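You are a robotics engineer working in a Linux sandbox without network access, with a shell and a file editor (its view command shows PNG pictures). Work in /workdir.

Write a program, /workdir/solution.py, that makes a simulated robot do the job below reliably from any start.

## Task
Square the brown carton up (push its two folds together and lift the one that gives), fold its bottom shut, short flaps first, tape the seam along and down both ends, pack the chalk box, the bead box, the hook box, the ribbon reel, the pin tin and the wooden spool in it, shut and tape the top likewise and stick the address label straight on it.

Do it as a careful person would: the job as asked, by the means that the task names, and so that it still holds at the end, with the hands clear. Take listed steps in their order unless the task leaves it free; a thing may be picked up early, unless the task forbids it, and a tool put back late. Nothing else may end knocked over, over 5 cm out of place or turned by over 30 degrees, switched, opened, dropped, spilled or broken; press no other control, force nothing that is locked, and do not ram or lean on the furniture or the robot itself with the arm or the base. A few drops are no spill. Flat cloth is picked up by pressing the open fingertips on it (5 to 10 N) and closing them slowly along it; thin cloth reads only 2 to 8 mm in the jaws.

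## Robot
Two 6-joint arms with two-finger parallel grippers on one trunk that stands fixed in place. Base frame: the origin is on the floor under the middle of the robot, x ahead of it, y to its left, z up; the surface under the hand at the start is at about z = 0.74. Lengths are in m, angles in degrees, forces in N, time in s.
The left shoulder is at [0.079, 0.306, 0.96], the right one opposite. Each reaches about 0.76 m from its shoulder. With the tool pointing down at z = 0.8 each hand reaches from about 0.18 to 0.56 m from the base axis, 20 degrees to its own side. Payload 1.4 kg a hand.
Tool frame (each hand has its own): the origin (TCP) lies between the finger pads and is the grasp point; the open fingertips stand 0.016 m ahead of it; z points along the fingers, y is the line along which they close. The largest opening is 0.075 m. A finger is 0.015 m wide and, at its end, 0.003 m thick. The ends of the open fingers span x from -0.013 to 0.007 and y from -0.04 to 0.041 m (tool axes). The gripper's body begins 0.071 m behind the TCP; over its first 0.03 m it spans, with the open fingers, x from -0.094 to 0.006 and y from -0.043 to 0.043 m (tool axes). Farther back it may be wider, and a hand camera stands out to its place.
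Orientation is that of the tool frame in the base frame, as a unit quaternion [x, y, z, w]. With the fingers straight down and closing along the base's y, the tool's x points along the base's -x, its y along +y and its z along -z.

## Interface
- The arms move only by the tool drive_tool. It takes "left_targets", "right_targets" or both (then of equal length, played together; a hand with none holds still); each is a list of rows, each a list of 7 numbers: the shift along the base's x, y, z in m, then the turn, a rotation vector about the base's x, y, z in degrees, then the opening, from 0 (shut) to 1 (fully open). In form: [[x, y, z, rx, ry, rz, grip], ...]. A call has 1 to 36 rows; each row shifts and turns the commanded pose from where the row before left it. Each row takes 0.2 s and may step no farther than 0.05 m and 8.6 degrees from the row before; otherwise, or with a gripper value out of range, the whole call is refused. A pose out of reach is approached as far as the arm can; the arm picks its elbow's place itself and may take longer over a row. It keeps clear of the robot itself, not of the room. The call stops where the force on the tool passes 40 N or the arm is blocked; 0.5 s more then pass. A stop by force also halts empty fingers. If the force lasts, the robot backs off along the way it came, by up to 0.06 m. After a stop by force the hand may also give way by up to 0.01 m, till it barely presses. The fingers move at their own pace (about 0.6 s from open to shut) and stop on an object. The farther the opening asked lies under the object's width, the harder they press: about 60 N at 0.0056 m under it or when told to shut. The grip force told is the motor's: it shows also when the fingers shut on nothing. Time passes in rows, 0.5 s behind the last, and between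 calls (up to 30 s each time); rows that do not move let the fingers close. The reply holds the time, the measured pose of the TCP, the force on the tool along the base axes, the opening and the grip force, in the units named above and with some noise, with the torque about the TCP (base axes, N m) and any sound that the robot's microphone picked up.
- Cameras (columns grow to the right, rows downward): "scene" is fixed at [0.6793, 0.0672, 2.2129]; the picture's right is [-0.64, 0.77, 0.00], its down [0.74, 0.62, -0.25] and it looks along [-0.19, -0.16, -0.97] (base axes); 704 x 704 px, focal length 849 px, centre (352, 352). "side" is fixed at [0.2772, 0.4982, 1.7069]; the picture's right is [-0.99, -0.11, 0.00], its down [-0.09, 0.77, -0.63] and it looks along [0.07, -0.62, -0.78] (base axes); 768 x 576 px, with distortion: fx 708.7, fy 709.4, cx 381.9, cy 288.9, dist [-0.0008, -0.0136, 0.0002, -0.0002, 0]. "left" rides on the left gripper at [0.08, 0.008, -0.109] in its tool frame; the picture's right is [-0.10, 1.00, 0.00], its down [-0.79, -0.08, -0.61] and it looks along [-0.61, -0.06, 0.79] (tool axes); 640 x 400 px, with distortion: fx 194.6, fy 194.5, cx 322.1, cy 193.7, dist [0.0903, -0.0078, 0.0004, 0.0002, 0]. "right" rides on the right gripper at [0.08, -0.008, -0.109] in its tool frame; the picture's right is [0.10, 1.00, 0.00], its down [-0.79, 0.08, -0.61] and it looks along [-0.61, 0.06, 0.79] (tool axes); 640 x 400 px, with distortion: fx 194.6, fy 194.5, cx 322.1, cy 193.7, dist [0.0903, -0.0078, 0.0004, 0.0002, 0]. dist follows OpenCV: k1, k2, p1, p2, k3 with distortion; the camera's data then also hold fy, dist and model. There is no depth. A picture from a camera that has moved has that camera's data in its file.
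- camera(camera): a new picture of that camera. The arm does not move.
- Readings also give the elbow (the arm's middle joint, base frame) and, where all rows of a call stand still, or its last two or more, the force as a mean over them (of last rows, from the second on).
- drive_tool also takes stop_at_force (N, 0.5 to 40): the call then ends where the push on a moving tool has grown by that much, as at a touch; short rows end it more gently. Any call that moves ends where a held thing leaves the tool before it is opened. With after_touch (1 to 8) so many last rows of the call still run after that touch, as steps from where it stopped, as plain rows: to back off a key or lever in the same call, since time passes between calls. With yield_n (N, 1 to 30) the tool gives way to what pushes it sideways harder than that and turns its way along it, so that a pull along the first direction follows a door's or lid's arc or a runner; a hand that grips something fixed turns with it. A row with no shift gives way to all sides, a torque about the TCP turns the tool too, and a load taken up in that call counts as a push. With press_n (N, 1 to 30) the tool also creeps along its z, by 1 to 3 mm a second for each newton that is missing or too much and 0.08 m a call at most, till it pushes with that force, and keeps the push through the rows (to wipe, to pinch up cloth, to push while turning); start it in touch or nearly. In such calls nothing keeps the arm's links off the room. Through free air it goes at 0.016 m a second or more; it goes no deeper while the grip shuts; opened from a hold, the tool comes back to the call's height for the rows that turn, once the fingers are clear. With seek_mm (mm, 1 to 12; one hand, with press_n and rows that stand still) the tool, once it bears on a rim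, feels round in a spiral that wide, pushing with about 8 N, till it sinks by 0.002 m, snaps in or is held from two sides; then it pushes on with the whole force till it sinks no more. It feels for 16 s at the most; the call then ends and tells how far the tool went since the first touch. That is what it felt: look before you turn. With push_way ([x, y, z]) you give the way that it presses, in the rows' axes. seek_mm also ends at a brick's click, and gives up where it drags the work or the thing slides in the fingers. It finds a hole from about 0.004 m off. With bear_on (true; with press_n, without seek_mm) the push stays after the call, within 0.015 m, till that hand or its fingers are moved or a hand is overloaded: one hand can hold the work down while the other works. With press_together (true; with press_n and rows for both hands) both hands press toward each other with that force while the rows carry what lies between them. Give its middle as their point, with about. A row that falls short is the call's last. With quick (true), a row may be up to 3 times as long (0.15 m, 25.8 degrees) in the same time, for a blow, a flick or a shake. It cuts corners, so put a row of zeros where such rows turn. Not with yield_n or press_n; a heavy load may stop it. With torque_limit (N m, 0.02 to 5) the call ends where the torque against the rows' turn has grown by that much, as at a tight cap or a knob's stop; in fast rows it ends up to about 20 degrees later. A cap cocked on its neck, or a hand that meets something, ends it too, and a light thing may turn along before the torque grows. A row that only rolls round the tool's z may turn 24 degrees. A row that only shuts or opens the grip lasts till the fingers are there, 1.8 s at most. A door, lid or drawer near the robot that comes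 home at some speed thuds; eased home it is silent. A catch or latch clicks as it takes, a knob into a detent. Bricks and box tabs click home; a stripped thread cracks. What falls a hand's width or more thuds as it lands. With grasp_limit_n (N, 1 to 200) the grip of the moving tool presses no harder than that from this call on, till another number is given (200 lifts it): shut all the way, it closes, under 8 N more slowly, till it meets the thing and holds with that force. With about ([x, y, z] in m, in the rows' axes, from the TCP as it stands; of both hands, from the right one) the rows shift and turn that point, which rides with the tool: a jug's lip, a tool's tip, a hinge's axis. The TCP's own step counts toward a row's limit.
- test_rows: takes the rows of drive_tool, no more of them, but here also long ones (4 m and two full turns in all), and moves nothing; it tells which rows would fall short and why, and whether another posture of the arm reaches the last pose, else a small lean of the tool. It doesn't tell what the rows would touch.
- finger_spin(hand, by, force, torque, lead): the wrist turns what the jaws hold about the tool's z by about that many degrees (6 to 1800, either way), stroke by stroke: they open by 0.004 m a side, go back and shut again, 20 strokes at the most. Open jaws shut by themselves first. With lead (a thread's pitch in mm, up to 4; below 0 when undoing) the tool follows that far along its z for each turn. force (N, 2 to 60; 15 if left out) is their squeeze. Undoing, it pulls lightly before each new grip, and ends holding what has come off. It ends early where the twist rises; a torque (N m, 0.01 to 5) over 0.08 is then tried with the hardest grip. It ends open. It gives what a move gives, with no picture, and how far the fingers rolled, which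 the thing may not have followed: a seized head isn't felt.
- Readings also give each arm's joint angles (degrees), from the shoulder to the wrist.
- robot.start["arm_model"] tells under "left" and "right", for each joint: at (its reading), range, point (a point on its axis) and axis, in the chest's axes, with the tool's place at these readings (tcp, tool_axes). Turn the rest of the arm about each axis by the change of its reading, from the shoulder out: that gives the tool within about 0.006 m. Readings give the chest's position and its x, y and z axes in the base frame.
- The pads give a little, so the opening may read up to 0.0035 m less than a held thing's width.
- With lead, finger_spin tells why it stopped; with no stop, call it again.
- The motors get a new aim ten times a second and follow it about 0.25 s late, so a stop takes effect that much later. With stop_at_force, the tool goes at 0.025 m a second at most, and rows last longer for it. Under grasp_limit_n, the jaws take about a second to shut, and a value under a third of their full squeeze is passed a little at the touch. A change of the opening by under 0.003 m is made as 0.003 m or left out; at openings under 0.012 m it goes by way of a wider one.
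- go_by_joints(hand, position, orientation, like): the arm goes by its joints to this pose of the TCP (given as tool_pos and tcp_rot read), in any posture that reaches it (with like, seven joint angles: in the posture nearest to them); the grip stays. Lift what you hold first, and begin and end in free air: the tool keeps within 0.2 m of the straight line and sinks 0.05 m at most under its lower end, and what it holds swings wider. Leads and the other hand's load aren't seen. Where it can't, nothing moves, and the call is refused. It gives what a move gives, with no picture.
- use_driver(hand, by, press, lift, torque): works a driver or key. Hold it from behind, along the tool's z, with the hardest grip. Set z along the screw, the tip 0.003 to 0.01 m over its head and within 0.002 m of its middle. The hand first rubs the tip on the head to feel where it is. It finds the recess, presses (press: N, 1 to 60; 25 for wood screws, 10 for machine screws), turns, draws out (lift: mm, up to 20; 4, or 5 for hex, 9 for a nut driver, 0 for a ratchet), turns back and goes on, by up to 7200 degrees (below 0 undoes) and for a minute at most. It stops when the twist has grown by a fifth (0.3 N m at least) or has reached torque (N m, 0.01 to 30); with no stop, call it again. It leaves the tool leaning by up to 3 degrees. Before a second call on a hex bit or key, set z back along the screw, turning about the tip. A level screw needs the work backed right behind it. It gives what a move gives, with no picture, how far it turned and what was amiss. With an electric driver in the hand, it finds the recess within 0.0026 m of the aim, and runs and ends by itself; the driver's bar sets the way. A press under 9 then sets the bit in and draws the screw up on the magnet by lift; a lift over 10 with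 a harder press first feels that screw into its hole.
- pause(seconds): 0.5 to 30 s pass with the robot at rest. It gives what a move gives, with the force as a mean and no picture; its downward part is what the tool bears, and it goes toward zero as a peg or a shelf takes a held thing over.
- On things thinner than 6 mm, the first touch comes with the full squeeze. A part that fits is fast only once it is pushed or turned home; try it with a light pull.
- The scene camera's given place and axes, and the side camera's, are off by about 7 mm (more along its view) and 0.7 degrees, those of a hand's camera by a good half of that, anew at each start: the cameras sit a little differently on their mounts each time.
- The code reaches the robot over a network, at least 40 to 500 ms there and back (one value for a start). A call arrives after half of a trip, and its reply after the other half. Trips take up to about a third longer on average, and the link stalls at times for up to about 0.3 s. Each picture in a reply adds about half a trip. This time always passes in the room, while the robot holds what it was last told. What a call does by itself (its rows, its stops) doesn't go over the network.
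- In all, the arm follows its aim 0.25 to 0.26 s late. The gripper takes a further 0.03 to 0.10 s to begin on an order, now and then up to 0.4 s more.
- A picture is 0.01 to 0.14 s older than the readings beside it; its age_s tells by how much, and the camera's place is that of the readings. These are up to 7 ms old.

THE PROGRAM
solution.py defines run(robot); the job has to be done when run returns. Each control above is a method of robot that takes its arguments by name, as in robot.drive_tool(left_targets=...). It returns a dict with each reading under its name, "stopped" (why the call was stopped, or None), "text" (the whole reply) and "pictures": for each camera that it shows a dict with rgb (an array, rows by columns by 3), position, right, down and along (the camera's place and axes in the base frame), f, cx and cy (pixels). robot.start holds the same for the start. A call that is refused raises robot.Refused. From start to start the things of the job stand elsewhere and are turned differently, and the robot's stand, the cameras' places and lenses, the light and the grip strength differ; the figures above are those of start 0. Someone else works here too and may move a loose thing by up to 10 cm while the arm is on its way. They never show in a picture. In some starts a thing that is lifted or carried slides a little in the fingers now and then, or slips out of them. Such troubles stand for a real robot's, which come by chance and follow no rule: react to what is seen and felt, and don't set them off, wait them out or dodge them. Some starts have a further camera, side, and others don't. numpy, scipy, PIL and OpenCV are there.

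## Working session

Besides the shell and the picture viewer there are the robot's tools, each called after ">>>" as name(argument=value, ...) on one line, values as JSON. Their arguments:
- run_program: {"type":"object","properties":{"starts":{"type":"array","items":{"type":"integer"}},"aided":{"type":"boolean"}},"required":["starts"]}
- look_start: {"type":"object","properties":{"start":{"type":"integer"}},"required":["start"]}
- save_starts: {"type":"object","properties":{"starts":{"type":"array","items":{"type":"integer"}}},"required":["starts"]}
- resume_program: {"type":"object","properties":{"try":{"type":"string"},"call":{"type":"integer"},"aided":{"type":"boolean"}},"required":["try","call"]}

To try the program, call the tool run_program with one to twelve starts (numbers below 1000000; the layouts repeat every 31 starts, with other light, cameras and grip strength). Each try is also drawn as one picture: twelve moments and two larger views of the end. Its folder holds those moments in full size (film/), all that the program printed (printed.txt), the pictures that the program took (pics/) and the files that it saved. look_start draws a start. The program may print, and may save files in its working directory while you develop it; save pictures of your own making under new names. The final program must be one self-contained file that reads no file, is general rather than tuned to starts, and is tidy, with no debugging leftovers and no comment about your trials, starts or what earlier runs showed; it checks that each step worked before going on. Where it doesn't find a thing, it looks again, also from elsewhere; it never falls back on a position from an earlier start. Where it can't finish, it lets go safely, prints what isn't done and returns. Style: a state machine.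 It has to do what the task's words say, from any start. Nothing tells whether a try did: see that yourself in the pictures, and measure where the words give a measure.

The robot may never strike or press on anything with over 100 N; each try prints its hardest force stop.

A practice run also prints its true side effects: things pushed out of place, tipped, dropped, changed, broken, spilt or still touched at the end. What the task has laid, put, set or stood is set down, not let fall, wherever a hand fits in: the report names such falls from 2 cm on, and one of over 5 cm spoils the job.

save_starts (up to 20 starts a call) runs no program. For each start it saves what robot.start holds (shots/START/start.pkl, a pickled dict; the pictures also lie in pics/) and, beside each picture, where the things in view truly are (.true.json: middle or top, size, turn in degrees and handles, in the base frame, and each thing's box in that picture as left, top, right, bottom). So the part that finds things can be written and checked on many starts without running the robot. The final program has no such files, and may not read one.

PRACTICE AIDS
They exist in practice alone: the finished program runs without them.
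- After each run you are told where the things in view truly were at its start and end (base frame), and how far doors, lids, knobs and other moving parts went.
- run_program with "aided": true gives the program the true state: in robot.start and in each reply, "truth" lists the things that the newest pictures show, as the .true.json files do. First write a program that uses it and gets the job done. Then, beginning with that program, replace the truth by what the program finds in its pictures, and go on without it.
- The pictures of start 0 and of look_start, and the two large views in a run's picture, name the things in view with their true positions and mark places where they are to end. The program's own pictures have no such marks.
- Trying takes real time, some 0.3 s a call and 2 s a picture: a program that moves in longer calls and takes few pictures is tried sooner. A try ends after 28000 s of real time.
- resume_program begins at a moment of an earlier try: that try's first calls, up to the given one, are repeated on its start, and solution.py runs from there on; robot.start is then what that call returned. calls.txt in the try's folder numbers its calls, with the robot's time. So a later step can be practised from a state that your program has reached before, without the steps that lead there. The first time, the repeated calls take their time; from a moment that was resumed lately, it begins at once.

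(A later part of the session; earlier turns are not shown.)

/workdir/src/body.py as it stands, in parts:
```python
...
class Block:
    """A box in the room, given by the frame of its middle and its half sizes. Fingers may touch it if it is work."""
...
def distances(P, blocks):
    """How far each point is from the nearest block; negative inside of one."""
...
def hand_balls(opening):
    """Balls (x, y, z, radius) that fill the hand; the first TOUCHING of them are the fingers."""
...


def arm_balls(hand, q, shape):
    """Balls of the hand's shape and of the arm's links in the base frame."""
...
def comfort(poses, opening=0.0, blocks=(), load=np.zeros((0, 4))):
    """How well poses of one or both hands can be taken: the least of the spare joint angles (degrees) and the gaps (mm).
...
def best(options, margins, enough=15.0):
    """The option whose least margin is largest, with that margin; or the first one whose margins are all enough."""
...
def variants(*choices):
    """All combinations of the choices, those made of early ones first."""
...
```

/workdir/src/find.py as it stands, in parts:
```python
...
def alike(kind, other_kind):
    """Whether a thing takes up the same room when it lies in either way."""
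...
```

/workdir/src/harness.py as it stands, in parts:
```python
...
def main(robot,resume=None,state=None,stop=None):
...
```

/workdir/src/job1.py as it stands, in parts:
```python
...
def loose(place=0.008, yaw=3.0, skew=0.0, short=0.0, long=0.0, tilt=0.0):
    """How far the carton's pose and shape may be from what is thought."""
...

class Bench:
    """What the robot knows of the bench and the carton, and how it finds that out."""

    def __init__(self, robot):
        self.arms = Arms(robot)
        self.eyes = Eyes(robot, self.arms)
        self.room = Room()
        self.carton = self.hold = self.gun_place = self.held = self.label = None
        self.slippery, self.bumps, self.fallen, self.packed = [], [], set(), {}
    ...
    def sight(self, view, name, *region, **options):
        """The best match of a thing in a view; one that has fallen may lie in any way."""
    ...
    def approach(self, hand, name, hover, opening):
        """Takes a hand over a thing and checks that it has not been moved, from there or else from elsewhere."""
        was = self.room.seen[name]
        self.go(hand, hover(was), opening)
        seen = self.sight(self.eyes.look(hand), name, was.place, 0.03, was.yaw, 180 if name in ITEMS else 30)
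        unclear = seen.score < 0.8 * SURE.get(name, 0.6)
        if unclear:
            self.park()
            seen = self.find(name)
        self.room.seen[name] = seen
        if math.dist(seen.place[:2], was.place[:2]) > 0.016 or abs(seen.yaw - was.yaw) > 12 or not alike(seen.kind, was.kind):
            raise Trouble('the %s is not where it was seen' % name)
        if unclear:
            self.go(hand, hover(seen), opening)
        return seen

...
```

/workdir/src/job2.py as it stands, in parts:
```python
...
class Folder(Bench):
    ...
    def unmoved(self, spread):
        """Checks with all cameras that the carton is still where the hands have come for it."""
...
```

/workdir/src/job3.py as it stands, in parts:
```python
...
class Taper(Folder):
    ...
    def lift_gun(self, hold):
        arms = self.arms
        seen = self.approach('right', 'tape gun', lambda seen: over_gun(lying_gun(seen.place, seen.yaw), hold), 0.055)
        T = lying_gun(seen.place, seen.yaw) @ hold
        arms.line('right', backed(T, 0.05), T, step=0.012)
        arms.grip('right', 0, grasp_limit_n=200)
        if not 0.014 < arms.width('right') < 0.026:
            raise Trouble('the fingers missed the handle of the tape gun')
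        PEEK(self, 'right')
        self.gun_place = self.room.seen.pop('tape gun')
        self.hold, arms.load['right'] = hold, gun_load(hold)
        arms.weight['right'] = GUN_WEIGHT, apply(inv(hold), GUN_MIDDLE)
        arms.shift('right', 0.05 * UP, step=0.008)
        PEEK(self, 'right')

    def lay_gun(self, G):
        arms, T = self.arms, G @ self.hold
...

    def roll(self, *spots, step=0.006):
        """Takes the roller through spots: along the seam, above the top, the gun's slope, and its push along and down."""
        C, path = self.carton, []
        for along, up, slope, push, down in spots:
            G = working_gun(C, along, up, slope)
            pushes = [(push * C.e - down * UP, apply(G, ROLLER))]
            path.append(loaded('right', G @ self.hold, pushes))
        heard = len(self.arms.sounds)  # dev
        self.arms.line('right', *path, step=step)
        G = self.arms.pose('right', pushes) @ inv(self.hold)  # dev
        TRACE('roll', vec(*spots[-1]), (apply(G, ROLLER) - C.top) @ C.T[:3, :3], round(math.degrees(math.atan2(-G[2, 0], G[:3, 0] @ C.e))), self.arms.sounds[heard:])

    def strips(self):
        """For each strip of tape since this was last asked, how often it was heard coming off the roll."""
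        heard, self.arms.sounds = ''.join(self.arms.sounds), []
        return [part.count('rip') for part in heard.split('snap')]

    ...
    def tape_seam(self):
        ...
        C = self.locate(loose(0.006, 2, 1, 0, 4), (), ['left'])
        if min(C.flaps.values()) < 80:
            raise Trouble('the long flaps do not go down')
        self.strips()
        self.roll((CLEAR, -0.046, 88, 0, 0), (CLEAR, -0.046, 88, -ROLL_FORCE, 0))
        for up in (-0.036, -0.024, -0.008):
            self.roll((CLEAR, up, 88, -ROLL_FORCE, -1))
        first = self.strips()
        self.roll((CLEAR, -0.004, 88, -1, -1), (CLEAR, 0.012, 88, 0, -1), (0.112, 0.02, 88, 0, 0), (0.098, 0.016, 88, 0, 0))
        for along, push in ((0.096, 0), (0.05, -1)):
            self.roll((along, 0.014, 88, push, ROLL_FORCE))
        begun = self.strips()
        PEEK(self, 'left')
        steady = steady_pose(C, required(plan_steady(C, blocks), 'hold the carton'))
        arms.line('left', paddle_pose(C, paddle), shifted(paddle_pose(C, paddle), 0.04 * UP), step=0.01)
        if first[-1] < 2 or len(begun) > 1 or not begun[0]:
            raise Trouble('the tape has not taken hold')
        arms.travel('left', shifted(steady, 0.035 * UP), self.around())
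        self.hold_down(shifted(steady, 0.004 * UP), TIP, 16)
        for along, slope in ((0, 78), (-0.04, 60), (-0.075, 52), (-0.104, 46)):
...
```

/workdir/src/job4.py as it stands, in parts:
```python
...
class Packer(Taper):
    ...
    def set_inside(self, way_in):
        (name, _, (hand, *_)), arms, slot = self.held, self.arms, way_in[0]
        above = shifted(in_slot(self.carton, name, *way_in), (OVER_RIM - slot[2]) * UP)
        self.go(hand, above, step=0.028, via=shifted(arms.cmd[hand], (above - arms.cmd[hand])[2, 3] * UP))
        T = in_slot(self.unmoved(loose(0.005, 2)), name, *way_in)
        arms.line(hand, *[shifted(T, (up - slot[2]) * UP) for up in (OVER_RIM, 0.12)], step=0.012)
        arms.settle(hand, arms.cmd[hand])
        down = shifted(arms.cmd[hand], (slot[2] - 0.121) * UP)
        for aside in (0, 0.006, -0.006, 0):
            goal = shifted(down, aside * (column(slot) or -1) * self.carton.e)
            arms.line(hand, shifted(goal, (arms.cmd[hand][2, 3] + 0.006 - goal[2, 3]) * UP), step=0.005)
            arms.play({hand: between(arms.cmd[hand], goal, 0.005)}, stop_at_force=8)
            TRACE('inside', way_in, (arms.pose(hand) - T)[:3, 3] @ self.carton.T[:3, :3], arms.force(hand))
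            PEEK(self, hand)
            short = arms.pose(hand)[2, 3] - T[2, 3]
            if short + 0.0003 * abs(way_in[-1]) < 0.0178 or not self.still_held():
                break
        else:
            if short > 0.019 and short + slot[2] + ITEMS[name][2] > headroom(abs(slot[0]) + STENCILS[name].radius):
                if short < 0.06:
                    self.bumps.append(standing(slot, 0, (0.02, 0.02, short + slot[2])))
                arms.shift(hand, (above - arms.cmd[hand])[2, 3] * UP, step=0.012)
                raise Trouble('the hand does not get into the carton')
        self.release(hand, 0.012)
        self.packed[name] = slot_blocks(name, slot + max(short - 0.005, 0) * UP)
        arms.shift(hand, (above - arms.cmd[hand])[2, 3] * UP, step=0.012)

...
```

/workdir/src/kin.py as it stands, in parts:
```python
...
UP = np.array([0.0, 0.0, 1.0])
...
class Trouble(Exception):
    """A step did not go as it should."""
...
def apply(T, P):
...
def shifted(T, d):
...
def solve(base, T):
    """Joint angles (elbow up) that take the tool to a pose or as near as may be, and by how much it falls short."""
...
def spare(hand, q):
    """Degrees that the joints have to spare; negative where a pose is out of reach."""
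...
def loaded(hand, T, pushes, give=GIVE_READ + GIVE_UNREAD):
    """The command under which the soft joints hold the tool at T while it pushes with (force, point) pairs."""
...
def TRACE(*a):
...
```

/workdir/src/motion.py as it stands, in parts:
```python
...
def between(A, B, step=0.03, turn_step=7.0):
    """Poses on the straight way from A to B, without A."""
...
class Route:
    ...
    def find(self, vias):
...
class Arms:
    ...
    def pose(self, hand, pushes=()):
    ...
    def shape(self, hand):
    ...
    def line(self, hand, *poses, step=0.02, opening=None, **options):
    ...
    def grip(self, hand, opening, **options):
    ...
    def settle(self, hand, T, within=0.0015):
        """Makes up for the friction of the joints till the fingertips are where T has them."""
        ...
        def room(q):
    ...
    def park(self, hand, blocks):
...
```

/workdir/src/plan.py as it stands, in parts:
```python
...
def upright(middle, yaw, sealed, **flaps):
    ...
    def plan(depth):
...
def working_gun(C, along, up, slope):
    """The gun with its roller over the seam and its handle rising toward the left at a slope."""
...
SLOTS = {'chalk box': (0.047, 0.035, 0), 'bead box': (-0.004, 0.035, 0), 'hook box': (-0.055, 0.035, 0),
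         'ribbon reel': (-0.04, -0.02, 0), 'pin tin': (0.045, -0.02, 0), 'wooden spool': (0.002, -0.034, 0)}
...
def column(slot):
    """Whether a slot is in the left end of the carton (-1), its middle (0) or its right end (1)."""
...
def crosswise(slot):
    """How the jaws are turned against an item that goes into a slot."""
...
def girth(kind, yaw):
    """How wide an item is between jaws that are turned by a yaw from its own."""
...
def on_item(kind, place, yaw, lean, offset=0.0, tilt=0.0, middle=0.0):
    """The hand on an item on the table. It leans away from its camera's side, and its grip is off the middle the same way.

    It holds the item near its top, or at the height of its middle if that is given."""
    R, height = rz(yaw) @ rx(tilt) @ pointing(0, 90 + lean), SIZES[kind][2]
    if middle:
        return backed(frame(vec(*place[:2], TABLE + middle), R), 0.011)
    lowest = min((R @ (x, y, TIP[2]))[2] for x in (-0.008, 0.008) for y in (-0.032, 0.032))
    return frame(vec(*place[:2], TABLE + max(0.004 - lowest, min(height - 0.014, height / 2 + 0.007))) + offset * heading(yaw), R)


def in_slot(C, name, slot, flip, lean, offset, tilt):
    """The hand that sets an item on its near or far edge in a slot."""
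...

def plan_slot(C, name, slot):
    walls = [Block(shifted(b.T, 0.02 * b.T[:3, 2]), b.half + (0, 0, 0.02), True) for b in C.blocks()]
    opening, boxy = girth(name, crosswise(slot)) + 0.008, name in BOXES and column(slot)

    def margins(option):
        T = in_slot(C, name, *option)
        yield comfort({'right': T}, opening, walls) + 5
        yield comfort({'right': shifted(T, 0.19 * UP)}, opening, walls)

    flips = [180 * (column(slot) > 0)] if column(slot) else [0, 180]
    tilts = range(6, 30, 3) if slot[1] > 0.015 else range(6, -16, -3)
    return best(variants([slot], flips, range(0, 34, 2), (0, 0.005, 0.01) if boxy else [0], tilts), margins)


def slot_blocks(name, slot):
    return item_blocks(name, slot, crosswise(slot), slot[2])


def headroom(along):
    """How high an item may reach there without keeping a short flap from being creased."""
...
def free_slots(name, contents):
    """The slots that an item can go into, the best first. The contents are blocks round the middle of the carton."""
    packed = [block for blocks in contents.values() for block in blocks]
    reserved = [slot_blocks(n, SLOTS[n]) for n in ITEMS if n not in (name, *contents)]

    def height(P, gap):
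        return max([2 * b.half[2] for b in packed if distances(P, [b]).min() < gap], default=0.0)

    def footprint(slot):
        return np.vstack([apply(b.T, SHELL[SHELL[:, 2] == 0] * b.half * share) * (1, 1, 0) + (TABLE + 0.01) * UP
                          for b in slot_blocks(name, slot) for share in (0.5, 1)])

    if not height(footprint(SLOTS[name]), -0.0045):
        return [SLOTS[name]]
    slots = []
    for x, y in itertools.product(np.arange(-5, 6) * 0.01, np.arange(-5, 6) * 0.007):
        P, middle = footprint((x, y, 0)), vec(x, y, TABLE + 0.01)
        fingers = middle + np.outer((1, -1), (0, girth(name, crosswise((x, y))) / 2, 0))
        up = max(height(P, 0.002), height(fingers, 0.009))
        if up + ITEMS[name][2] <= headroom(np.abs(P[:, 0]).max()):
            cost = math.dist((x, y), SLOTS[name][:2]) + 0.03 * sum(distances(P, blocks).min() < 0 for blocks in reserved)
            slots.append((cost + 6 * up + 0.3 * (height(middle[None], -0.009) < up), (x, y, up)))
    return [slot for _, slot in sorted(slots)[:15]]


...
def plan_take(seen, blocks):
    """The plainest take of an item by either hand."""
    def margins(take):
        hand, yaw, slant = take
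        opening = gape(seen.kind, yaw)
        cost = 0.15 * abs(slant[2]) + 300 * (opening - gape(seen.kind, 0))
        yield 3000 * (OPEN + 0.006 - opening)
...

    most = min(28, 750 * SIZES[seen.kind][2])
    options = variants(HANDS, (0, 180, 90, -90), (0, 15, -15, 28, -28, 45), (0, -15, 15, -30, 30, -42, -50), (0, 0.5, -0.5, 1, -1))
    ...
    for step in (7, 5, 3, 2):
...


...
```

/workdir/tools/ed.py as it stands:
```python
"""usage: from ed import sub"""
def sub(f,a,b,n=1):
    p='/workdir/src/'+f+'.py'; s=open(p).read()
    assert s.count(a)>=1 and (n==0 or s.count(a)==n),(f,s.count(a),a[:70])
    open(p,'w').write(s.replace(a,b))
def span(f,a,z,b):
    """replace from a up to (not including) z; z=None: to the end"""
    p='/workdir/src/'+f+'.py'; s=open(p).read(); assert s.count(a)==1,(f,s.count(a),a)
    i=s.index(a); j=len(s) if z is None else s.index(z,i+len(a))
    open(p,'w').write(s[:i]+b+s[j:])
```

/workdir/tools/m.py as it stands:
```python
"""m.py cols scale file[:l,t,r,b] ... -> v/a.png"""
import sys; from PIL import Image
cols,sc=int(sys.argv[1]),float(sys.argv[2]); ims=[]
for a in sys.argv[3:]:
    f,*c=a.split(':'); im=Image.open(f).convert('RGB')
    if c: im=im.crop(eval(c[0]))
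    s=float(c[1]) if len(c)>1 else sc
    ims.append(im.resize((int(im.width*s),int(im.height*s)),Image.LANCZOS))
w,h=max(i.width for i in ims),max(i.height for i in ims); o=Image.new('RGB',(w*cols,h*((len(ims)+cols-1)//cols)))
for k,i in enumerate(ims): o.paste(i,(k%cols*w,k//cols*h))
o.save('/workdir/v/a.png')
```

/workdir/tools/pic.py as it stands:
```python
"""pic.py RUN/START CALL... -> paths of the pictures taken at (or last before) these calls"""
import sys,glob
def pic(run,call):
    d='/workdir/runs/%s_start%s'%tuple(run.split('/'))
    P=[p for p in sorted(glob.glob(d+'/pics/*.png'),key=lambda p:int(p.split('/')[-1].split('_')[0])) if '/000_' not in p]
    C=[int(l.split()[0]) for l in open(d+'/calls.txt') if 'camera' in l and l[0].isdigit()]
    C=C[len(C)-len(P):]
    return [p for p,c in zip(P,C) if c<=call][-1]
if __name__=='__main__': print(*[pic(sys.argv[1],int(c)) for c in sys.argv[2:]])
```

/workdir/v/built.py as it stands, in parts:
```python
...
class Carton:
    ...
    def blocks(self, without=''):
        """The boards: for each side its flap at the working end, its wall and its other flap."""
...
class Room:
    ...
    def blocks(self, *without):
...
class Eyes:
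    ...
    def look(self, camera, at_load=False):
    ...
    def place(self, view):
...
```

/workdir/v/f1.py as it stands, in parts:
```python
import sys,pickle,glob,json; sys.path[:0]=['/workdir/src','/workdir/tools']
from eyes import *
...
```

```bash
cd /workdir && python3 tools/m.py 2 1 $(python3 tools/pic.py 099/8 493) $(python3 tools/pic.py 099/13 511) $(python3 tools/pic.py 099/10 463) $(python3 tools/pic.py 099/25 622); cat /tmp/d0.txt /tmp/d1.txt | cut -c1-100 | head -40; ps aux | grep dry | head
```

```text
1 t1278 cpu18 lifts10  | Done.
3 t1341 cpu19 lifts12 nowatch | Done.
5 t1295 cpu22 lifts12  | Done.
7 t1270 cpu17 lifts11  | Done.
9 t1239 cpu15 lifts11  | Done.
11 t1269 cpu18 lifts12  | Done.
13 t1318 cpu20 lifts12  | Done.
15 t1201 cpu18 lifts9  | Done.
17 t1264 cpu19 lifts12  | Done.
19 t1224 cpu18 lifts9  | Done.
21 t1208 cpu15 lifts9  | Done.
0 t1236 cpu14 lifts10  | Done.
2 t1253 cpu14 lifts11  | Done.
4 t1241 cpu17 lifts10  | Done.
6 t1321 cpu24 lifts12  | Done.
8 t1297 cpu16 lifts12  | Done.
10 t1256 cpu14 lifts11  | Done.
12 t1254 cpu13 lifts11  | Done.
14 t1282 cpu17 lifts11  | Done.
16 t1210 cpu14 lifts10  | Done.
18 t1286 cpu15 lifts11  | Done.
20 t1261 cpu18 lifts11  | Done.
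22 t1250 cpu15 lifts10  | Done.
24 t1259 cpu15 lifts11  | Done.
agent    11506  0.0  0.0   4320  2648 ?        S    05:02   0:00 grep dry
```

View /workdir/v/a.png

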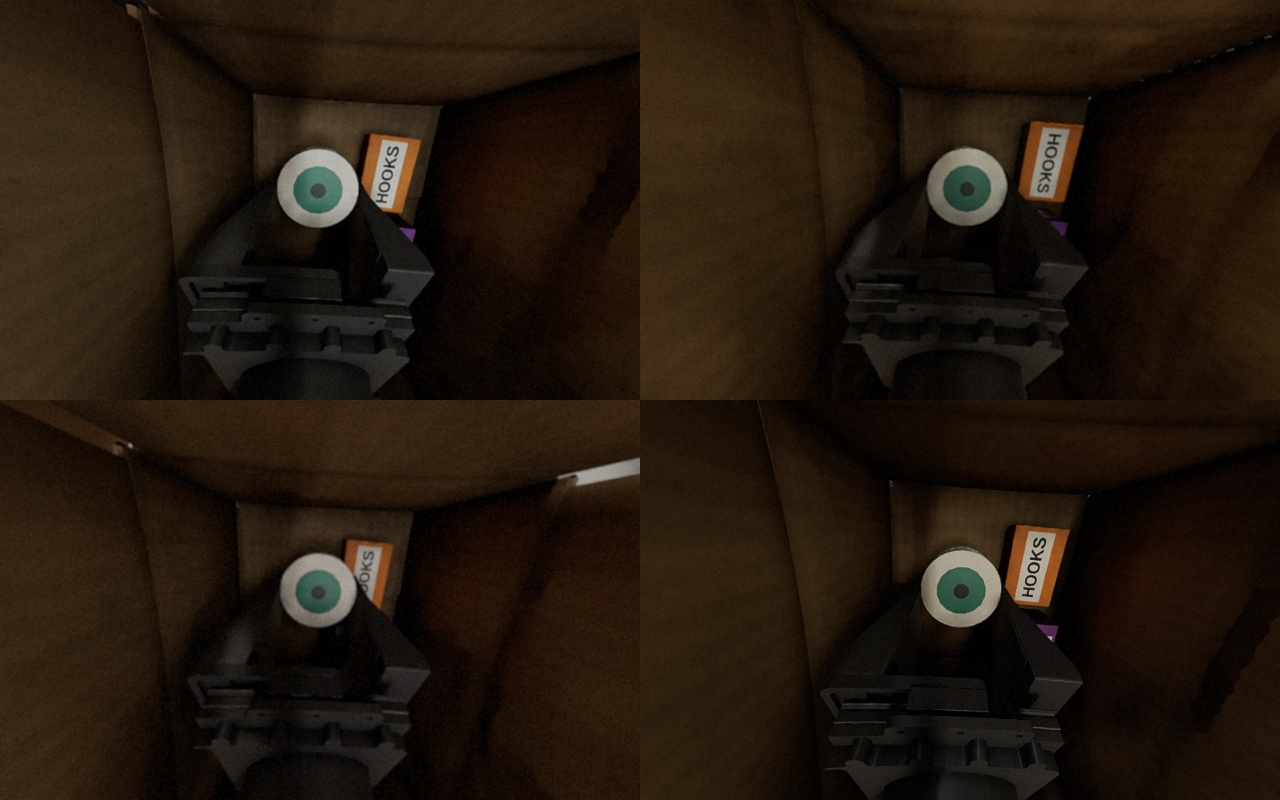

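```bash
cd /workdir && for r in 3 8 13 10 25 27; do echo == $r; grep -h "roll \[ *0.09[68]\|roll \[ *0.05 \|roll \[ *0.1275 *-0.008" runs/099_start$r/trace.txt | sed 's/  */ /g; s/88\. .*\] \[\(.*\)\] \([0-9]*\) \[.*/-> \1 \2/' | paste - - - - | cut -c1-260; grep -h "gun err" runs/099_start$r/trace.txt | sed 's/.*gun err(uvw)//; s/ y.*//' | tr -d '\n'; echo; done
```

```text
== 3
 roll [ 0.1275 -0.008 ->  0.1321 -0.0053 -0.0094 88	 roll [ 0.098 0.016 -> 0.1103 0.0009 0.0206 86	 roll [ 0.096 0.014 ->  0.1199 -0.0122 0.0029 85	 roll [ 0.05 0.014 ->  0.1151 -0.0151 0.0041 78
 roll [ 0.1275 -0.008 ->  0.131 -0.0043 -0.0107 88	 roll [ 0.098 0.016 -> 0.1092 0.0027 0.0194 86	 roll [ 0.096 0.014 ->  0.1184 -0.0133 0.0023 85	 roll [ 0.05 0.014 ->  0.1129 -0.014 0.0076 78
 roll [ 0.1275 -0.008 ->  0.1303 -0.004 -0.0104 88	 roll [ 0.098 0.016 ->  0.0957 -0.0042 0.0138 89	 roll [ 0.096 0.014 -> 0.0972 0.0005 0.0144 88	 roll [ 0.05 0.014 -> 0.0491 0.0027 0.0146 88
 roll [ 0.1275 -0.008 ->  0.1305 -0.0027 -0.0087 87	 roll [ 0.098 0.016 ->  0.0924 -0.0046 0.0138 89	 roll [ 0.096 0.014 ->  0.0924 -0.0022 0.0119 89	 roll [ 0.05 0.014 ->  0.0478 -0.0003 0.0126 89
 [ 3  0 -2] [ 6  0 -3] [ 8  2 -5] [ 6  9 -9] [ 9  2 -8] [ 8  1 -1] [ 5  8 -2] [ 7  6 -2] [ 7  4 -1] [7 3 3] [0 2 2] [-4  5 -2] [ 0  6 -1] [-2  0 -1] [0 3 3] [1 3 1] [-4  5 -4] [ 0  7 -4] [-3  0 -5] [ 0  3 -1] [3 2 1] [2 2 1]
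== 8
 roll [ 0.1275 -0.008 ->  0.1317 -0.0046 -0.0091 87	 roll [ 0.098 0.016 ->  0.0928 -0.0037 0.014  89	 roll [ 0.096 0.014 ->  0.0922 -0.004 0.0116 89	 roll [ 0.05 0.014 ->  0.0423 -0.0017 0.0112 89
 roll [ 0.1275 -0.008 ->  0.1308 -0.0035 -0.0123 88	 roll [ 0.098 0.016 ->  0.0915 -0.0035 0.0138 89	 roll [ 0.096 0.014 ->  0.0905 -0.0034 0.01  89	 roll [ 0.05 0.014 ->  0.0412 -0.0029 0.0102 89
 [-2  0 -2] [-1  1  0] [-5  0 -1] [-6  3  1] [-3 -1  1] [-7  1 -1] [-3  2  0] [-3  0  1] [-5  4  2] [-3  0  2] [-7  0  0] [-1  2  1] [-1  1 -1] [-1  1 -2]
== 13
 roll [ 0.1275 -0.008 ->  0.1296 -0.0063 -0.011  88	 roll [ 0.098 0.016 ->  0.0958 -0.0009 0.0181 88	 roll [ 0.096 0.014 -> 0.0952 0.0012 0.0164 88	 roll [ 0.05 0.014 -> 0.0542 0.0058 0.0166 87
 roll [ 0.1275 -0.008 ->  0.1314 -0.004 -0.0125 87	 roll [ 0.098 0.016 ->  0.0961 -0.005 0.0133 88	 roll [ 0.096 0.014 ->  0.0953 -0.0031 0.011  88	 roll [ 0.05 0.014 -> 0.0467 0.0004 0.0109 89
 [ 3 -1  0] [4 2 1] [1 3 2] [-1  5 -1] [ 2  7 -1] [-1  2 -3] [4 4 0] [-2  3  3] [-5  5  0] [-2  7 -1] [-4  1 -3] [-1  4  3] [4 2 0] [4 2 1]
== 10
 roll [ 0.1275 -0.008 ->  0.133 -0.0035 -0.0091 87	 roll [ 0.098 0.016 ->  0.0943 -0.0016 0.0147 89	 roll [ 0.096 0.014 -> 0.0942 0.0006 0.0132 89	 roll [ 0.05 0.014 -> 0.0466 0.0022 0.0136 89
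 roll [ 0.1275 -0.008 ->  0.1326 0.0019 -0.0163 87	 roll [ 0.098 0.016 -> 0.0945 0.0025 0.0125 89	 roll [ 0.096 0.014 -> 0.0942 0.0044 0.0111 88	 roll [ 0.05 0.014 -> 0.0465 0.0059 0.0114 89
 [ 4  0 -2] [ 4  1 -1] [0 3 0] [-5  3 -4] [-1  6 -4] [-4  0 -5] [2 1 1] [-3  2  5] [-5  3 -2] [-1  5 -1] [-4  1 -3] [2 2 4] [3 2 1] [5 1 2]
== 25
 roll [ 0.1275 -0.008 ->  0.1307 -0.0047 -0.01  88	 roll [ 0.098 0.016 ->  0.0958 -0.0027 0.0149 88	 roll [ 0.096 0.014 ->  0.0939 -0.0009 0.0136 88	 roll [ 0.05 0.014 -> 0.0474 0.0016 0.0143 88
 roll [ 0.1275 -0.008 ->  0.1318 -0.0057 -0.0102 88	 roll [ 0.098 0.016 ->  0.0934 -0.0055 0.0148 89	 roll [ 0.096 0.014 ->  0.0928 -0.0042 0.0104 89	 roll [ 0.05 0.014 ->  0.0427 -0.0041 0.0108 89
 roll [ 0.1275 -0.008 ->  0.1311 -0.0056 -0.0094 88	 roll [ 0.098 0.016 ->  0.0931 -0.0058 0.0134 89	 roll [ 0.096 0.014 ->  0.0942 -0.0014 0.0134 89	 roll [ 0.05 0.014 -> 0.0506 0.002 0.0137 88
 roll [ 0.1275 -0.008 ->  0.1309 0.0051 -0.0123 87	 roll [ 0.098 0.016 -> 0.094 0.0034 0.0123 88	 roll [ 0.096 0.014 -> 0.0947 0.0057 0.0106 88	 roll [ 0.05 0.014 -> 0.0461 0.0079 0.0115 88
 [ 6 -2 -2] [11 -1 -3] [4 1 2] [-3  3  0] [0 4 0] [-3  0 -1] [ 4 -1  2] [ 1  0 -1] [-7  2 -2] [-4  4 -1] [-7  0 -2] [ 0 -1  2] [ 3  1 -1] [-4  2 -2] [-1  4 -2] [-4  0 -4] [4 0 1] [ 2  1 -2] [1 0 2] [ 6 -1 -1] [ 9  0 -2] [3 0 3] [-4  3  3] [0 5 3] [-2 -1  2] [ 4 -1  4] [1 0 1] [0 1 5]
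== 27
 roll [ 0.1275 -0.008 ->  0.1306 -0.0068 -0.0121 88	 roll [ 0.098 0.016 ->  0.096 -0.0005 0.0156 88	 roll [ 0.096 0.014 -> 0.0933 0.0019 0.0139 88	 roll [ 0.05 0.014 -> 0.0491 0.0027 0.0144 88
 [-2  3  1] [-3  3 -2] [-1  5 -3] [-3  1 -4] [1 3 2]
```

```bash
cd /workdir && cat > /tmp/e.py <<'E'
import sys; sys.path.insert(0,'/workdir/tools')
from ed import *
span('plan','def plan_slot(','def slot_blocks(','''def wall_blocks(C):
    """The carton's boards, made thick on their outer side."""
    return [Block(shifted(b.T, 0.02 * b.T[:3, 2]), b.half + (0, 0, 0.02), True) for b in C.blocks()]


def plan_slot(C, name, slot):
    walls, opening, boxy = wall_blocks(C), girth(name, crosswise(slot)) + 0.008, name in BOXES and column(slot)

    def margins(option):
        T = in_slot(C, name, *option)
        yield comfort({'right': T}, opening, walls) + 5
        yield comfort({'right': shifted(T, 0.19 * UP)}, opening, walls)

    flips = [180 * (column(slot) > 0)] if column(slot) else [0, 180]
    tilts = range(6, 30, 3) if slot[1] > 0.015 else range(6, -16, -3)
    return best(variants([slot], flips, range(0, 34, 2), (0, 0.005, 0.01) if boxy else [0], tilts), margins)


def past_flaps(C, T, shape):
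    """The shift with which a hand on its way down to T gets its load and its palm past the edges of the flaps."""
    balls = shape[shape[:, 2] > -0.1]
    P = (apply(T, balls[:, :3]) - C.middle) @ C.T[:3, :2]
    low, high = (P - balls[:, 3:]).min(axis=0), (P + balls[:, 3:]).max(axis=0)
    play = np.maximum(vec(LENGTH, WIDTH) - (high - low) - 0.05, 0) / 2
    return C.T[:3, :2] @ (np.clip((low + high) / 2, -play, play) - (low + high) / 2)


''')
sub('plan',"""    if not height(footprint(SLOTS[name]), -0.0045):
        return [SLOTS[name]]
    slots = []
    for x, y in itertools.product(np.arange(-5, 6) * 0.01, np.arange(-5, 6) * 0.007):
        P, middle = footprint((x, y, 0)), vec(x, y, TABLE + 0.01)
        fingers = middle + np.outer((1, -1), (0, girth(name, crosswise((x, y))) / 2, 0))
        up = max(height(P, 0.002), height(fingers, 0.009))
""","""    def level(slot, gap):
        fingers = vec(*slot[:2], TABLE + 0.01) + np.outer((1, -1), (0, girth(name, crosswise(slot)) / 2, 0))
        return max(height(footprint(slot), gap), height(fingers, gap + 0.007))

    if not level(SLOTS[name], -0.0045):
        return [SLOTS[name]]
    slots = []
    for x, y in itertools.product(np.arange(-5, 6) * 0.01, np.arange(-5, 6) * 0.007):
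        P, middle, up = footprint((x, y, 0)), vec(x, y, TABLE + 0.01), level((x, y, 0), 0.002)
""",1)
sub('plan',"max(0.004 - lowest,","max(0.003 - lowest,",1)
sub('plan',"min(28, 750 * SIZES","min(28, 600 * SIZES",1)
sub('job4',"""step=0.008)
        arms.grip(hand, 0, grasp_limit_n=ITEM_FORCE)""","""step=0.008)
        if gap(arms.pose(hand), T)[0] < 0.011:
            arms.settle(hand, T, 0.0025)
        arms.grip(hand, 0, grasp_limit_n=ITEM_FORCE)""",1)
sub('job4',"""        arms.line(hand, *[shifted(T, (up - slot[2]) * UP) for up in (OVER_RIM, 0.12)], step=0.012)
        arms.settle(hand, arms.cmd[hand])
        down = shifted(arms.cmd[hand], (slot[2] - 0.121) * UP)
""","""        entry = shifted(T, past_flaps(self.carton, T, arms.shape(hand)) - slot[2] * UP)
        over = shifted(T, max(0.06 - slot[2], 0.025) * UP)
        arms.line(hand, shifted(entry, OVER_RIM * UP), shifted(entry, 0.095 * UP), over, step=0.01)
        if gap(arms.pose(hand), over)[0] < 0.018:
            arms.settle(hand, over)
        down = shifted(arms.cmd[hand], (T - over)[:3, 3] - 0.001 * UP)
""",1)
sub('job4',"""            if short > 0.019 and short + slot[2] + ITEMS[name][2] > headroom(abs(slot[0]) + STENCILS[name].radius):
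""","""            fits = short + slot[2] + ITEMS[name][2] < headroom(abs(slot[0]) + STENCILS[name].radius)
            if short > (0.04 if fits and len(self.bumps) > 1 else 0.019):
""",1)
span('job1','        was = self.room.seen[name]\n        self.go(hand, hover(was)','        if unclear:\n            self.go(hand, hover(seen)','''        was = self.room.seen[name]
        self.go(hand, hover(was), opening)
        seen = self.sight(self.eyes.look(hand), name, was.place, 0.03, was.yaw, 180 if name in ITEMS else 30)
        unclear = seen.score < 0.8 * SURE.get(name, 0.6)
        if unclear:
            self.park()
            found = self.find(name)
            seen = seen if seen.score > 0.55 * SURE.get(name, 0.6) and agree(seen, found) else found
        self.room.seen[name] = seen
        if not agree(seen, was):
            raise Trouble('the %s is not where it was seen' % name)
''')
sub('job1','''class Bench:''','''def agree(a, b):
    """Whether two sightings are of a thing that lies the same way in the same place."""
    return math.dist(a.place[:2], b.place[:2]) < 0.016 and abs(a.yaw - b.yaw) < 12 and alike(a.kind, b.kind)


class Bench:''',1)
span('job3','    def roll(','    def strips(','''    def roll(self, *spots, step=0.006):
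        """Takes the roller through spots: along the seam, above the top, the gun's slope, and its push along and down.

        Returns where it has got to: along, across and above."""
        C, path = self.carton, []
        for along, up, slope, push, down in spots:
            G = working_gun(C, along, up, slope)
            pushes = [(push * C.e - down * UP, apply(G, ROLLER))]
            path.append(loaded('right', G @ self.hold, pushes))
        heard = len(self.arms.sounds)  # dev
        self.arms.line('right', *path, step=step)
        G = self.arms.pose('right', pushes) @ inv(self.hold)
        TRACE('roll', vec(*spots[-1]), (apply(G, ROLLER) - C.top) @ C.T[:3, :3], round(math.degrees(math.atan2(-G[2, 0], G[:3, 0] @ C.e))), self.arms.sounds[heard:])
        return (apply(G, ROLLER) - C.top) @ C.T[:3, :3]

''')
span('job3','        self.roll((CLEAR, -0.004, 88, -1, -1)','        begun = self.strips()','''        self.roll((CLEAR, -0.004, 88, -1, -1))
        for up in (0.02, 0.027):
            if self.roll((CLEAR, up - 0.004, 88, 0, -1), (0.112, up + 0.004, 88, 0, 0), (0.098, up, 88, 0, 0))[0] < 0.103:
                break
        raised = self.roll((0.096, 0.014, 88, 0, ROLL_FORCE))[2] - 0.0125
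        self.hold = shifted(self.hold, (-0.7 * np.clip(raised, -0.006, 0.012), 0, 0))
        self.roll((0.05, 0.014, 88, -1, ROLL_FORCE))
''')
E
python3 /tmp/e.py; cat v/dr4.out; cat /tmp/d0.txt /tmp/d1.txt | wc -l; cat v/ld.py; cat > /tmp/s.py <<'E'
import sys; sys.path.insert(0,'/workdir/v')
from ld import *
C=upright((0.44,-0.22),-72,True)
done={}
for n in ITEMS:
    m,o=plan_slot(C,n,SLOTS[n]); T=in_slot(C,n,*o)
    sh=np.vstack([hand_balls(girth(n,crosswise(SLOTS[n]))),[[0,0,0.004,STENCILS[n].radius]]])
    P=(apply(T,sh[:-1,:3])-C.middle*(1,1,0))@C.T[:3,:3]
    print(n,o[1:],np.round(past_flaps(C,T,sh)@C.T[:3,:3],3),{k:round(1000*(distances(P,b)-sh[:-1,3]).min()) for k,b in done.items()},len(free_slots(n,done)))
    done[n]=slot_blocks(n,SLOTS[n])
E
python3 /tmp/s.py
```

```text
28
import sys,pickle,glob,time; sys.path.insert(0,'/workdir/src'); sys.path.insert(0,'/workdir/v')
from job import *
np.set_printoptions(precision=3,suppress=True,linewidth=200)
def load(run,n):
    r,s=run.split('/'); d=f'/workdir/runs/{r}_start{s}'
    n=max(k for k in (int(f.split('_')[-1][:-4]) for f in glob.glob(d+'/state_*.pkl')) if k<=n)
    job,name=pickle.load(open(f'{d}/state_{n}.pkl','rb')); BASES.update({h:job.arms.truing[h].base@READ_BASES[h] for h in HANDS}); OFFSETS.update({h:job.arms.truing[h].offsets for h in HANDS}); job.at=(n,name); return job
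def stream(p):
    f=open(p,'rb')
    while True:
        try: yield pickle.load(f)
        except EOFError: return
chalk box (180, 24, 0, 24) [ 0.    -0.006  0.   ] {} 1
bead box (180, 4, 0, 18) [ 0.021 -0.008  0.   ] {'chalk box': 19} 1
hook box (0, 26, 0, 21) [ 0.006 -0.009  0.   ] {'chalk box': 23, 'bead box': 12} 1
ribbon reel (0, 20, 0, 0) [0.   0.02 0.  ] {'chalk box': 31, 'bead box': 5, 'hook box': 4} 1
pin tin (180, 24, 0, 3) [-0.     0.021  0.   ] {'chalk box': 5, 'bead box': 15, 'hook box': 34, 'ribbon reel': 24} 1
wooden spool (0, 4, 0, -3) [-0.019  0.024  0.   ] {'chalk box': 27, 'bead box': 18, 'hook box': 36, 'ribbon reel': 11, 'pin tin': 15} 1
```

```bash
cd /workdir && cat v/dr4.out; ps aux | grep dry.py | wc -l; cat > solution.py <<'E'
import sys; sys.path.insert(0,'/workdir/src')
def run(robot):
    import harness
    from job import in_slot, shifted, UP, OVER_RIM, loose, past_flaps, between, np
    def exp(self):
        arms=self.arms; hand='right'; name=self.held[0]
        slot,flip,lean,offset,tilt=self.way_in
        above = shifted(in_slot(self.carton, name, *self.way_in), OVER_RIM * UP)
        self.go(hand, above, step=0.028, via=shifted(arms.cmd[hand], (above - arms.cmd[hand])[2, 3] * UP))
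        C=self.unmoved(loose(0.005, 2)); T=in_slot(C,name,*self.way_in)
        entry = shifted(T, past_flaps(C, T, arms.shape(hand)))
        arms.line(hand, shifted(entry, OVER_RIM * UP), shifted(entry, 0.095 * UP), step=0.01)
        for x,y,l,t in ((-.04,-.02,20,0),(-.04,-.028,20,-3),(-.04,-.02,20,4),(-.04,-.02,20,-4),(-.04,-.02,25,0),(-.05,-.02,25,0),(-.055,-.026,28,-2),(-.03,-.026,20,0),(0,-.026,8,0)):
            T=in_slot(C,name,(x,y,0),flip,l,offset,t); over=shifted(T,0.055*UP)
            arms.line(hand,over,step=0.01); arms.settle(hand,over); up=arms.cmd[hand]
            s=arms.play({hand: between(up, shifted(up,-0.055*UP), 0.005)}, stop_at_force=8)
            print('Done',x,y,l,t,np.round((arms.pose(hand) - T)[:3, 3] @ C.T[:3, :3]*1000,1),bool(s))
            arms.line(hand,up,step=0.01)
    harness.main(robot,'099_start8/484',exp)
E
```

```text
3
```

>>> resume_program(try="099_start8", call=484, aided=true)

```text
start 8: the program ran to its end; ended at 940 s after 47 calls; force stops 0; side effects: np ribbon is still touched; picture: runs/100_start8/film.png
truly, at the start (base frame, m): brown carton middle [0.489, -0.214, 0.742], turned -65.0 degrees; chalk box middle [0.483, 0.019, 0.752], turned -70.0 degrees; brown carton inside top [0.449, -0.233, 0.818], turned -65.0 degrees; bead box middle [0.556, -0.01, 0.757], turned 76.0 degrees; hook box middle [0.615, 0.156, 0.75], turned 3.0 degrees; ribbon reel middle [0.399, 0.126, 0.754], turned -63.0 degrees; pin tin middle [0.61, 0.073, 0.753], turned 172.0 degrees; wooden spool middle [0.625, -0.013, 0.76], turned 92.0 degrees; address label middle [0.72, 0.041, 0.815], turned -102.0 degrees; brown carton left bottom flap middle [0.398, -0.219, 0.748], turned to 0.0 degrees (shut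 90.0, open 0.0); brown carton front bottom flap middle [0.409, -0.252, 0.742], turned to 0.0 degrees (shut 90.0, open 0.0); brown carton left wall middle [0.474, -0.182, 0.748], turned to 2.0 degrees (shut 90.0, open 0.0); cone holder middle [0.424, 0.433, 0.757], turned -91.0 degrees; cone holder middle [0.423, 0.373, 0.757], turned -91.0 degrees; brown carton left top flap middle [0.551, -0.146, 0.748], turned to 0.0 degrees (shut 90.0, open 0.0); cone holder middle [0.421, 0.313, 0.757], turned -91.0 degrees
truly, at the end (base frame, m): brown carton middle [0.547, -0.201, 0.792], turned -76.0 degrees; chalk box middle [0.514, -0.257, 0.759], turned -77.0 degrees; brown carton inside top [0.473, -0.22, 0.748], turned -76.0 degrees; bead box middle [0.521, -0.207, 0.761], turned 12.0 degrees; hook box middle [0.494, -0.157, 0.757], turned 102.0 degrees; ribbon reel middle [0.448, -0.223, 0.816], turned -85.0 degrees; pin tin middle [0.61, 0.073, 0.753], turned 172.0 degrees; wooden spool middle [0.625, -0.013, 0.76], turned 92.0 degrees; address label middle [0.72, 0.041, 0.815], turned -102.0 degrees; brown carton back wall middle [0.4, -0.243, 0.792], turned to 92.0 degrees (shut 90.0, open 0.0); brown carton back bottom flap middle [0.437, -0.234, 0.742], turned to 90.1 degrees (shut 90.0, open 0.0); brown carton back top flap middle [0.399, -0.243, 0.881], turned to -0.3 degrees (shut 90.0, open 0.0); brown carton front bottom flap middle [0.51, -0.211, 0.742], turned to 90.1 degrees (shut 90.0, open 0.0); brown carton left bottom flap middle [0.457, -0.15, 0.746], turned to 89.8 degrees (shut 90.0, open 0.0); brown carton right bottom flap middle [0.49, -0.294, 0.746], turned to 89.8 degrees (shut 90.0, open 0.0); brown carton left wall middle [0.447, -0.114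, 0.792], turned to 88.0 degrees (shut 90.0, open 0.0)
truly, parts that move: brown carton left bottom flap turns from 90 (shut) to 0 (open) degrees: 0 at the start, -0.9 to 165.5 on the way, 89.8 at the end; brown carton front bottom flap turns from 90 (shut) to 0 (open) degrees: 0 at the start, -2.9 to 90.3 on the way, 90.1 at the end; brown carton left wall turns from 90 (shut) to 0 (open) degrees: 2 at the start, 2 to 92.4 on the way, 88 at the end; brown carton left top flap turns from 90 (shut) to 0 (open) degrees: 0 at the start, 0 to 0 on the way, -0 at the end; brown carton back bottom flap turns from 90 (shut) to 0 (open) degrees: 0 at the start, -1.9 to 90.3 on the way, 90.1 at the end; brown carton front top flap turns from 90 (shut) to 0 (open) degrees: 0 at the start, -6 to 2.9 on the way, -1.7 at the end; brown carton back wall turns from 90 (shut) to 0 (open) degrees: 178 at the start, 87.6 to 178 on the way, 92 at the end; brown carton back top flap turns from 90 (shut) to 0 (open) degrees: 0 at the start, -0.3 to 1.8 on the way, -0.3 at the end
@492 Done -0.04 -0.02 20 0 [-2.2  0.2 15.7] True
@496 Done -0.04 -0.028 20 -3 [ 1.1 -0.2  5.3] True
@500 Done -0.04 -0.02 20 4 [-3.5  0.3 10.9] True
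@504 Done -0.04 -0.02 20 -4 [ 6.7 37.  27.5] True
@509 Done -0.04 -0.02 25 0 [ 8.5 49.3 28.5] True
@514 Done -0.05 -0.02 25 0 [ 9.6 51.8 27.5] True
@519 Done -0.055 -0.026 28 -2 [10.  52.1 19.5] True
@523 Done -0.03 -0.026 20 0 [0.7 1.  2.3] False
@527 Done 0 -0.026 8 0 [-0.2 -0.2  2.2] False
END call 531 t939 cpu1 mem124 [0.547, -0
```

```bash
cd /workdir && cat v/dr4.out; cat > /tmp/e.py <<'E'
import sys; sys.path.insert(0,'/workdir/tools')
from ed import *
span('plan','def wall_blocks(','def past_flaps(','''def plan_slot(C, name, slot):
    """How the hand sets an item in a slot. Its camera and the motor on its wrist must not catch on the flaps; the rest may graze them."""
    walls = [Block(shifted(b.T, 0.02 * b.T[:3, 2]), b.half + (0, 0, 0.02)) for b in C.blocks()]
    shape, boxy = hand_balls(girth(name, crosswise(slot)) + 0.008), name in BOXES and column(slot)

    def margins(option):
        T = in_slot(C, name, *option)
        yield spare('right', ik('right', T))
        balls = arm_balls('right', solve(BASES['right'], T)[0], shape)
        gaps = 1000 * (distances(balls[:, :3], walls) - balls[:, 3])
        least = np.append(gaps[len(shape) - 1:len(shape) + 2], gaps.min() + 8)
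        yield 0.9 * least.min() + 0.1 * np.minimum(least, 8).mean()
        for up in (0, 0.19):
            yield comfort({'right': shifted(T, up * UP)}) + 4

    flips = [180 * (column(slot) > 0)] if column(slot) else [0, 180]
    leans, tilts = round(420 * abs(slot[0])) + np.arange(-4, 13, 2), round(390 * slot[1]) + np.arange(4, 16, 1.5)
    return best(variants([slot], flips, leans, (0, 0.005, 0.01) if boxy else [0], tilts), margins)


''')
E
python3 /tmp/e.py; cat > /tmp/s.py <<'E'
import sys; sys.path.insert(0,'/workdir/v')
from ld import *
import plan
def ev(S,cw):
  plan.crosswise=cw
  for spot in (((0.44,-0.22),-72),((0.478,-0.12),-71),((0.415,-0.175),-72),((0.475,-0.216),-74),((0.475,-0.216),-80),((0.475,-0.216),-66)):
    C=upright(*spot,True); done={}; out=[]
    for n,s in zip(ITEMS,S):
        s=(*s,0); m,o=plan_slot(C,n,s); T=in_slot(C,n,*o)
        sh=hand_balls(girth(n,cw(s)))
        P=(apply(T,sh[:,:3])-C.middle*(1,1,0))@C.T[:3,:3]
        out.append('%4.1f %s g%d'%(m,'/'.join('%g'%x for x in o[2:]),min([1000*(distances(P,b)-sh[:,3]).min() for k,b in done.items()]+[99])))
        done[n]=slot_blocks(n,s)
    print(spot,' | '.join(out))
  print()
t=time.time()
ev([s[:2] for s in SLOTS.values()],crosswise)
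ev([(0.058,0.033),(-0.004,0.036),(-0.066,0.033),(-0.052,-0.022),(0.05,-0.022),(0.001,-0.024)],lambda s:0)
print(time.time()-t)
E
python3 /tmp/s.py
```

```text
3 t1341 cpu19 lifts12 nowatch | Done.
25 t1349 cpu18 lifts12 nowatch | Done.
((0.44, -0.22), -72)  5.2 24/0/22.5 g99 |  9.0 6/0/18 g18 |  0.1 25/0/21 g12 | -0.6 19/0/0.5 g4 |  4.8 23/0/3.5 g5 |  5.4 7/0/-1.5 g10
((0.478, -0.12), -71)  0.2 22/0/21 g99 |  7.4 8/0/18 g18 |  5.1 27/0/24 g12 |  4.4 21/0/3.5 g5 | -0.3 23/0/0.5 g4 |  5.4 5/0/-1.5 g10
((0.415, -0.175), -72)  1.0 20/0.01/22.5 g99 |  7.4 8/0/18 g18 |  4.7 27/0/22.5 g11 |  3.1 21/0/2 g4 |  0.9 23/0/0.5 g4 |  6.0 5/0/-3 g10
((0.475, -0.216), -74)  5.2 24/0/22.5 g99 |  9.0 6/0/18 g18 |  0.1 25/0/22.5 g12 | -0.6 19/0/2 g4 |  4.8 23/0/3.5 g5 |  5.4 7/0/-1.5 g10
((0.475, -0.216), -80)  2.0 20/0.01/22.5 g99 |  7.4 8/0/18 g18 |  5.1 27/0/22.5 g11 |  4.2 21/0/2 g4 |  1.8 23/0/0.5 g4 |  5.9 5/0/-3 g10
((0.475, -0.216), -66)  8.5 26/0/22.5 g99 |  9.0 6/0/18 g18 | -2.6 25/0/19.5 g12 | -3.3 19/0/-1 g4 |  7.6 25/0/3.5 g5 |  5.4 7/0/-3 g10

((0.44, -0.22), -72)  5.7 30/0/23 g99 |  9.0 6/0/19.5 g28 |  2.2 30/0/21.5 g15 |  0.6 24/0/-0.5 g4 |  5.1 25/0/2.5 g4 |  6.7 8/0/2.5 g18
((0.478, -0.12), -71)  1.7 28/0/21.5 g99 |  7.4 8/0/19.5 g26 |  7.0 30/0.005/23 g15 |  4.1 26/0/2.5 g5 |  0.1 25/0/-0.5 g3 |  7.7 6/0/1 g17
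((0.415, -0.175), -72)  2.8 28/0/21.5 g99 |  7.4 8/0/19.5 g26 |  5.0 32/0/23 g12 |  3.4 26/0/1 g4 |  1.3 25/0/-0.5 g3 |  6.4 6/0/2.5 g18
((0.475, -0.216), -74)  5.0 30/0/23 g99 |  9.0 6/0/19.5 g28 |  2.3 30/0/23 g15 |  0.6 24/0/1 g4 |  5.1 25/0/2.5 g4 |  6.0 8/0/2.5 g18
((0.475, -0.216), -80)  3.8 28/0/21.5 g99 |  7.4 8/0/19.5 g26 |  5.3 32/0/23 g12 |  4.3 26/0/1 g4 |  2.1 25/0/1 g4 |  7.5 6/0/2.5 g18
((0.475, -0.216), -66)  9.1 26/0.01/23 g99 |  9.0 6/0/19.5 g28 | -2.7 30/0/20 g15 | -3.2 24/0/-2 g4 |  7.0 27/0/2.5 g4 |  8.7 8/0/1 g17

2.0139825344085693
```

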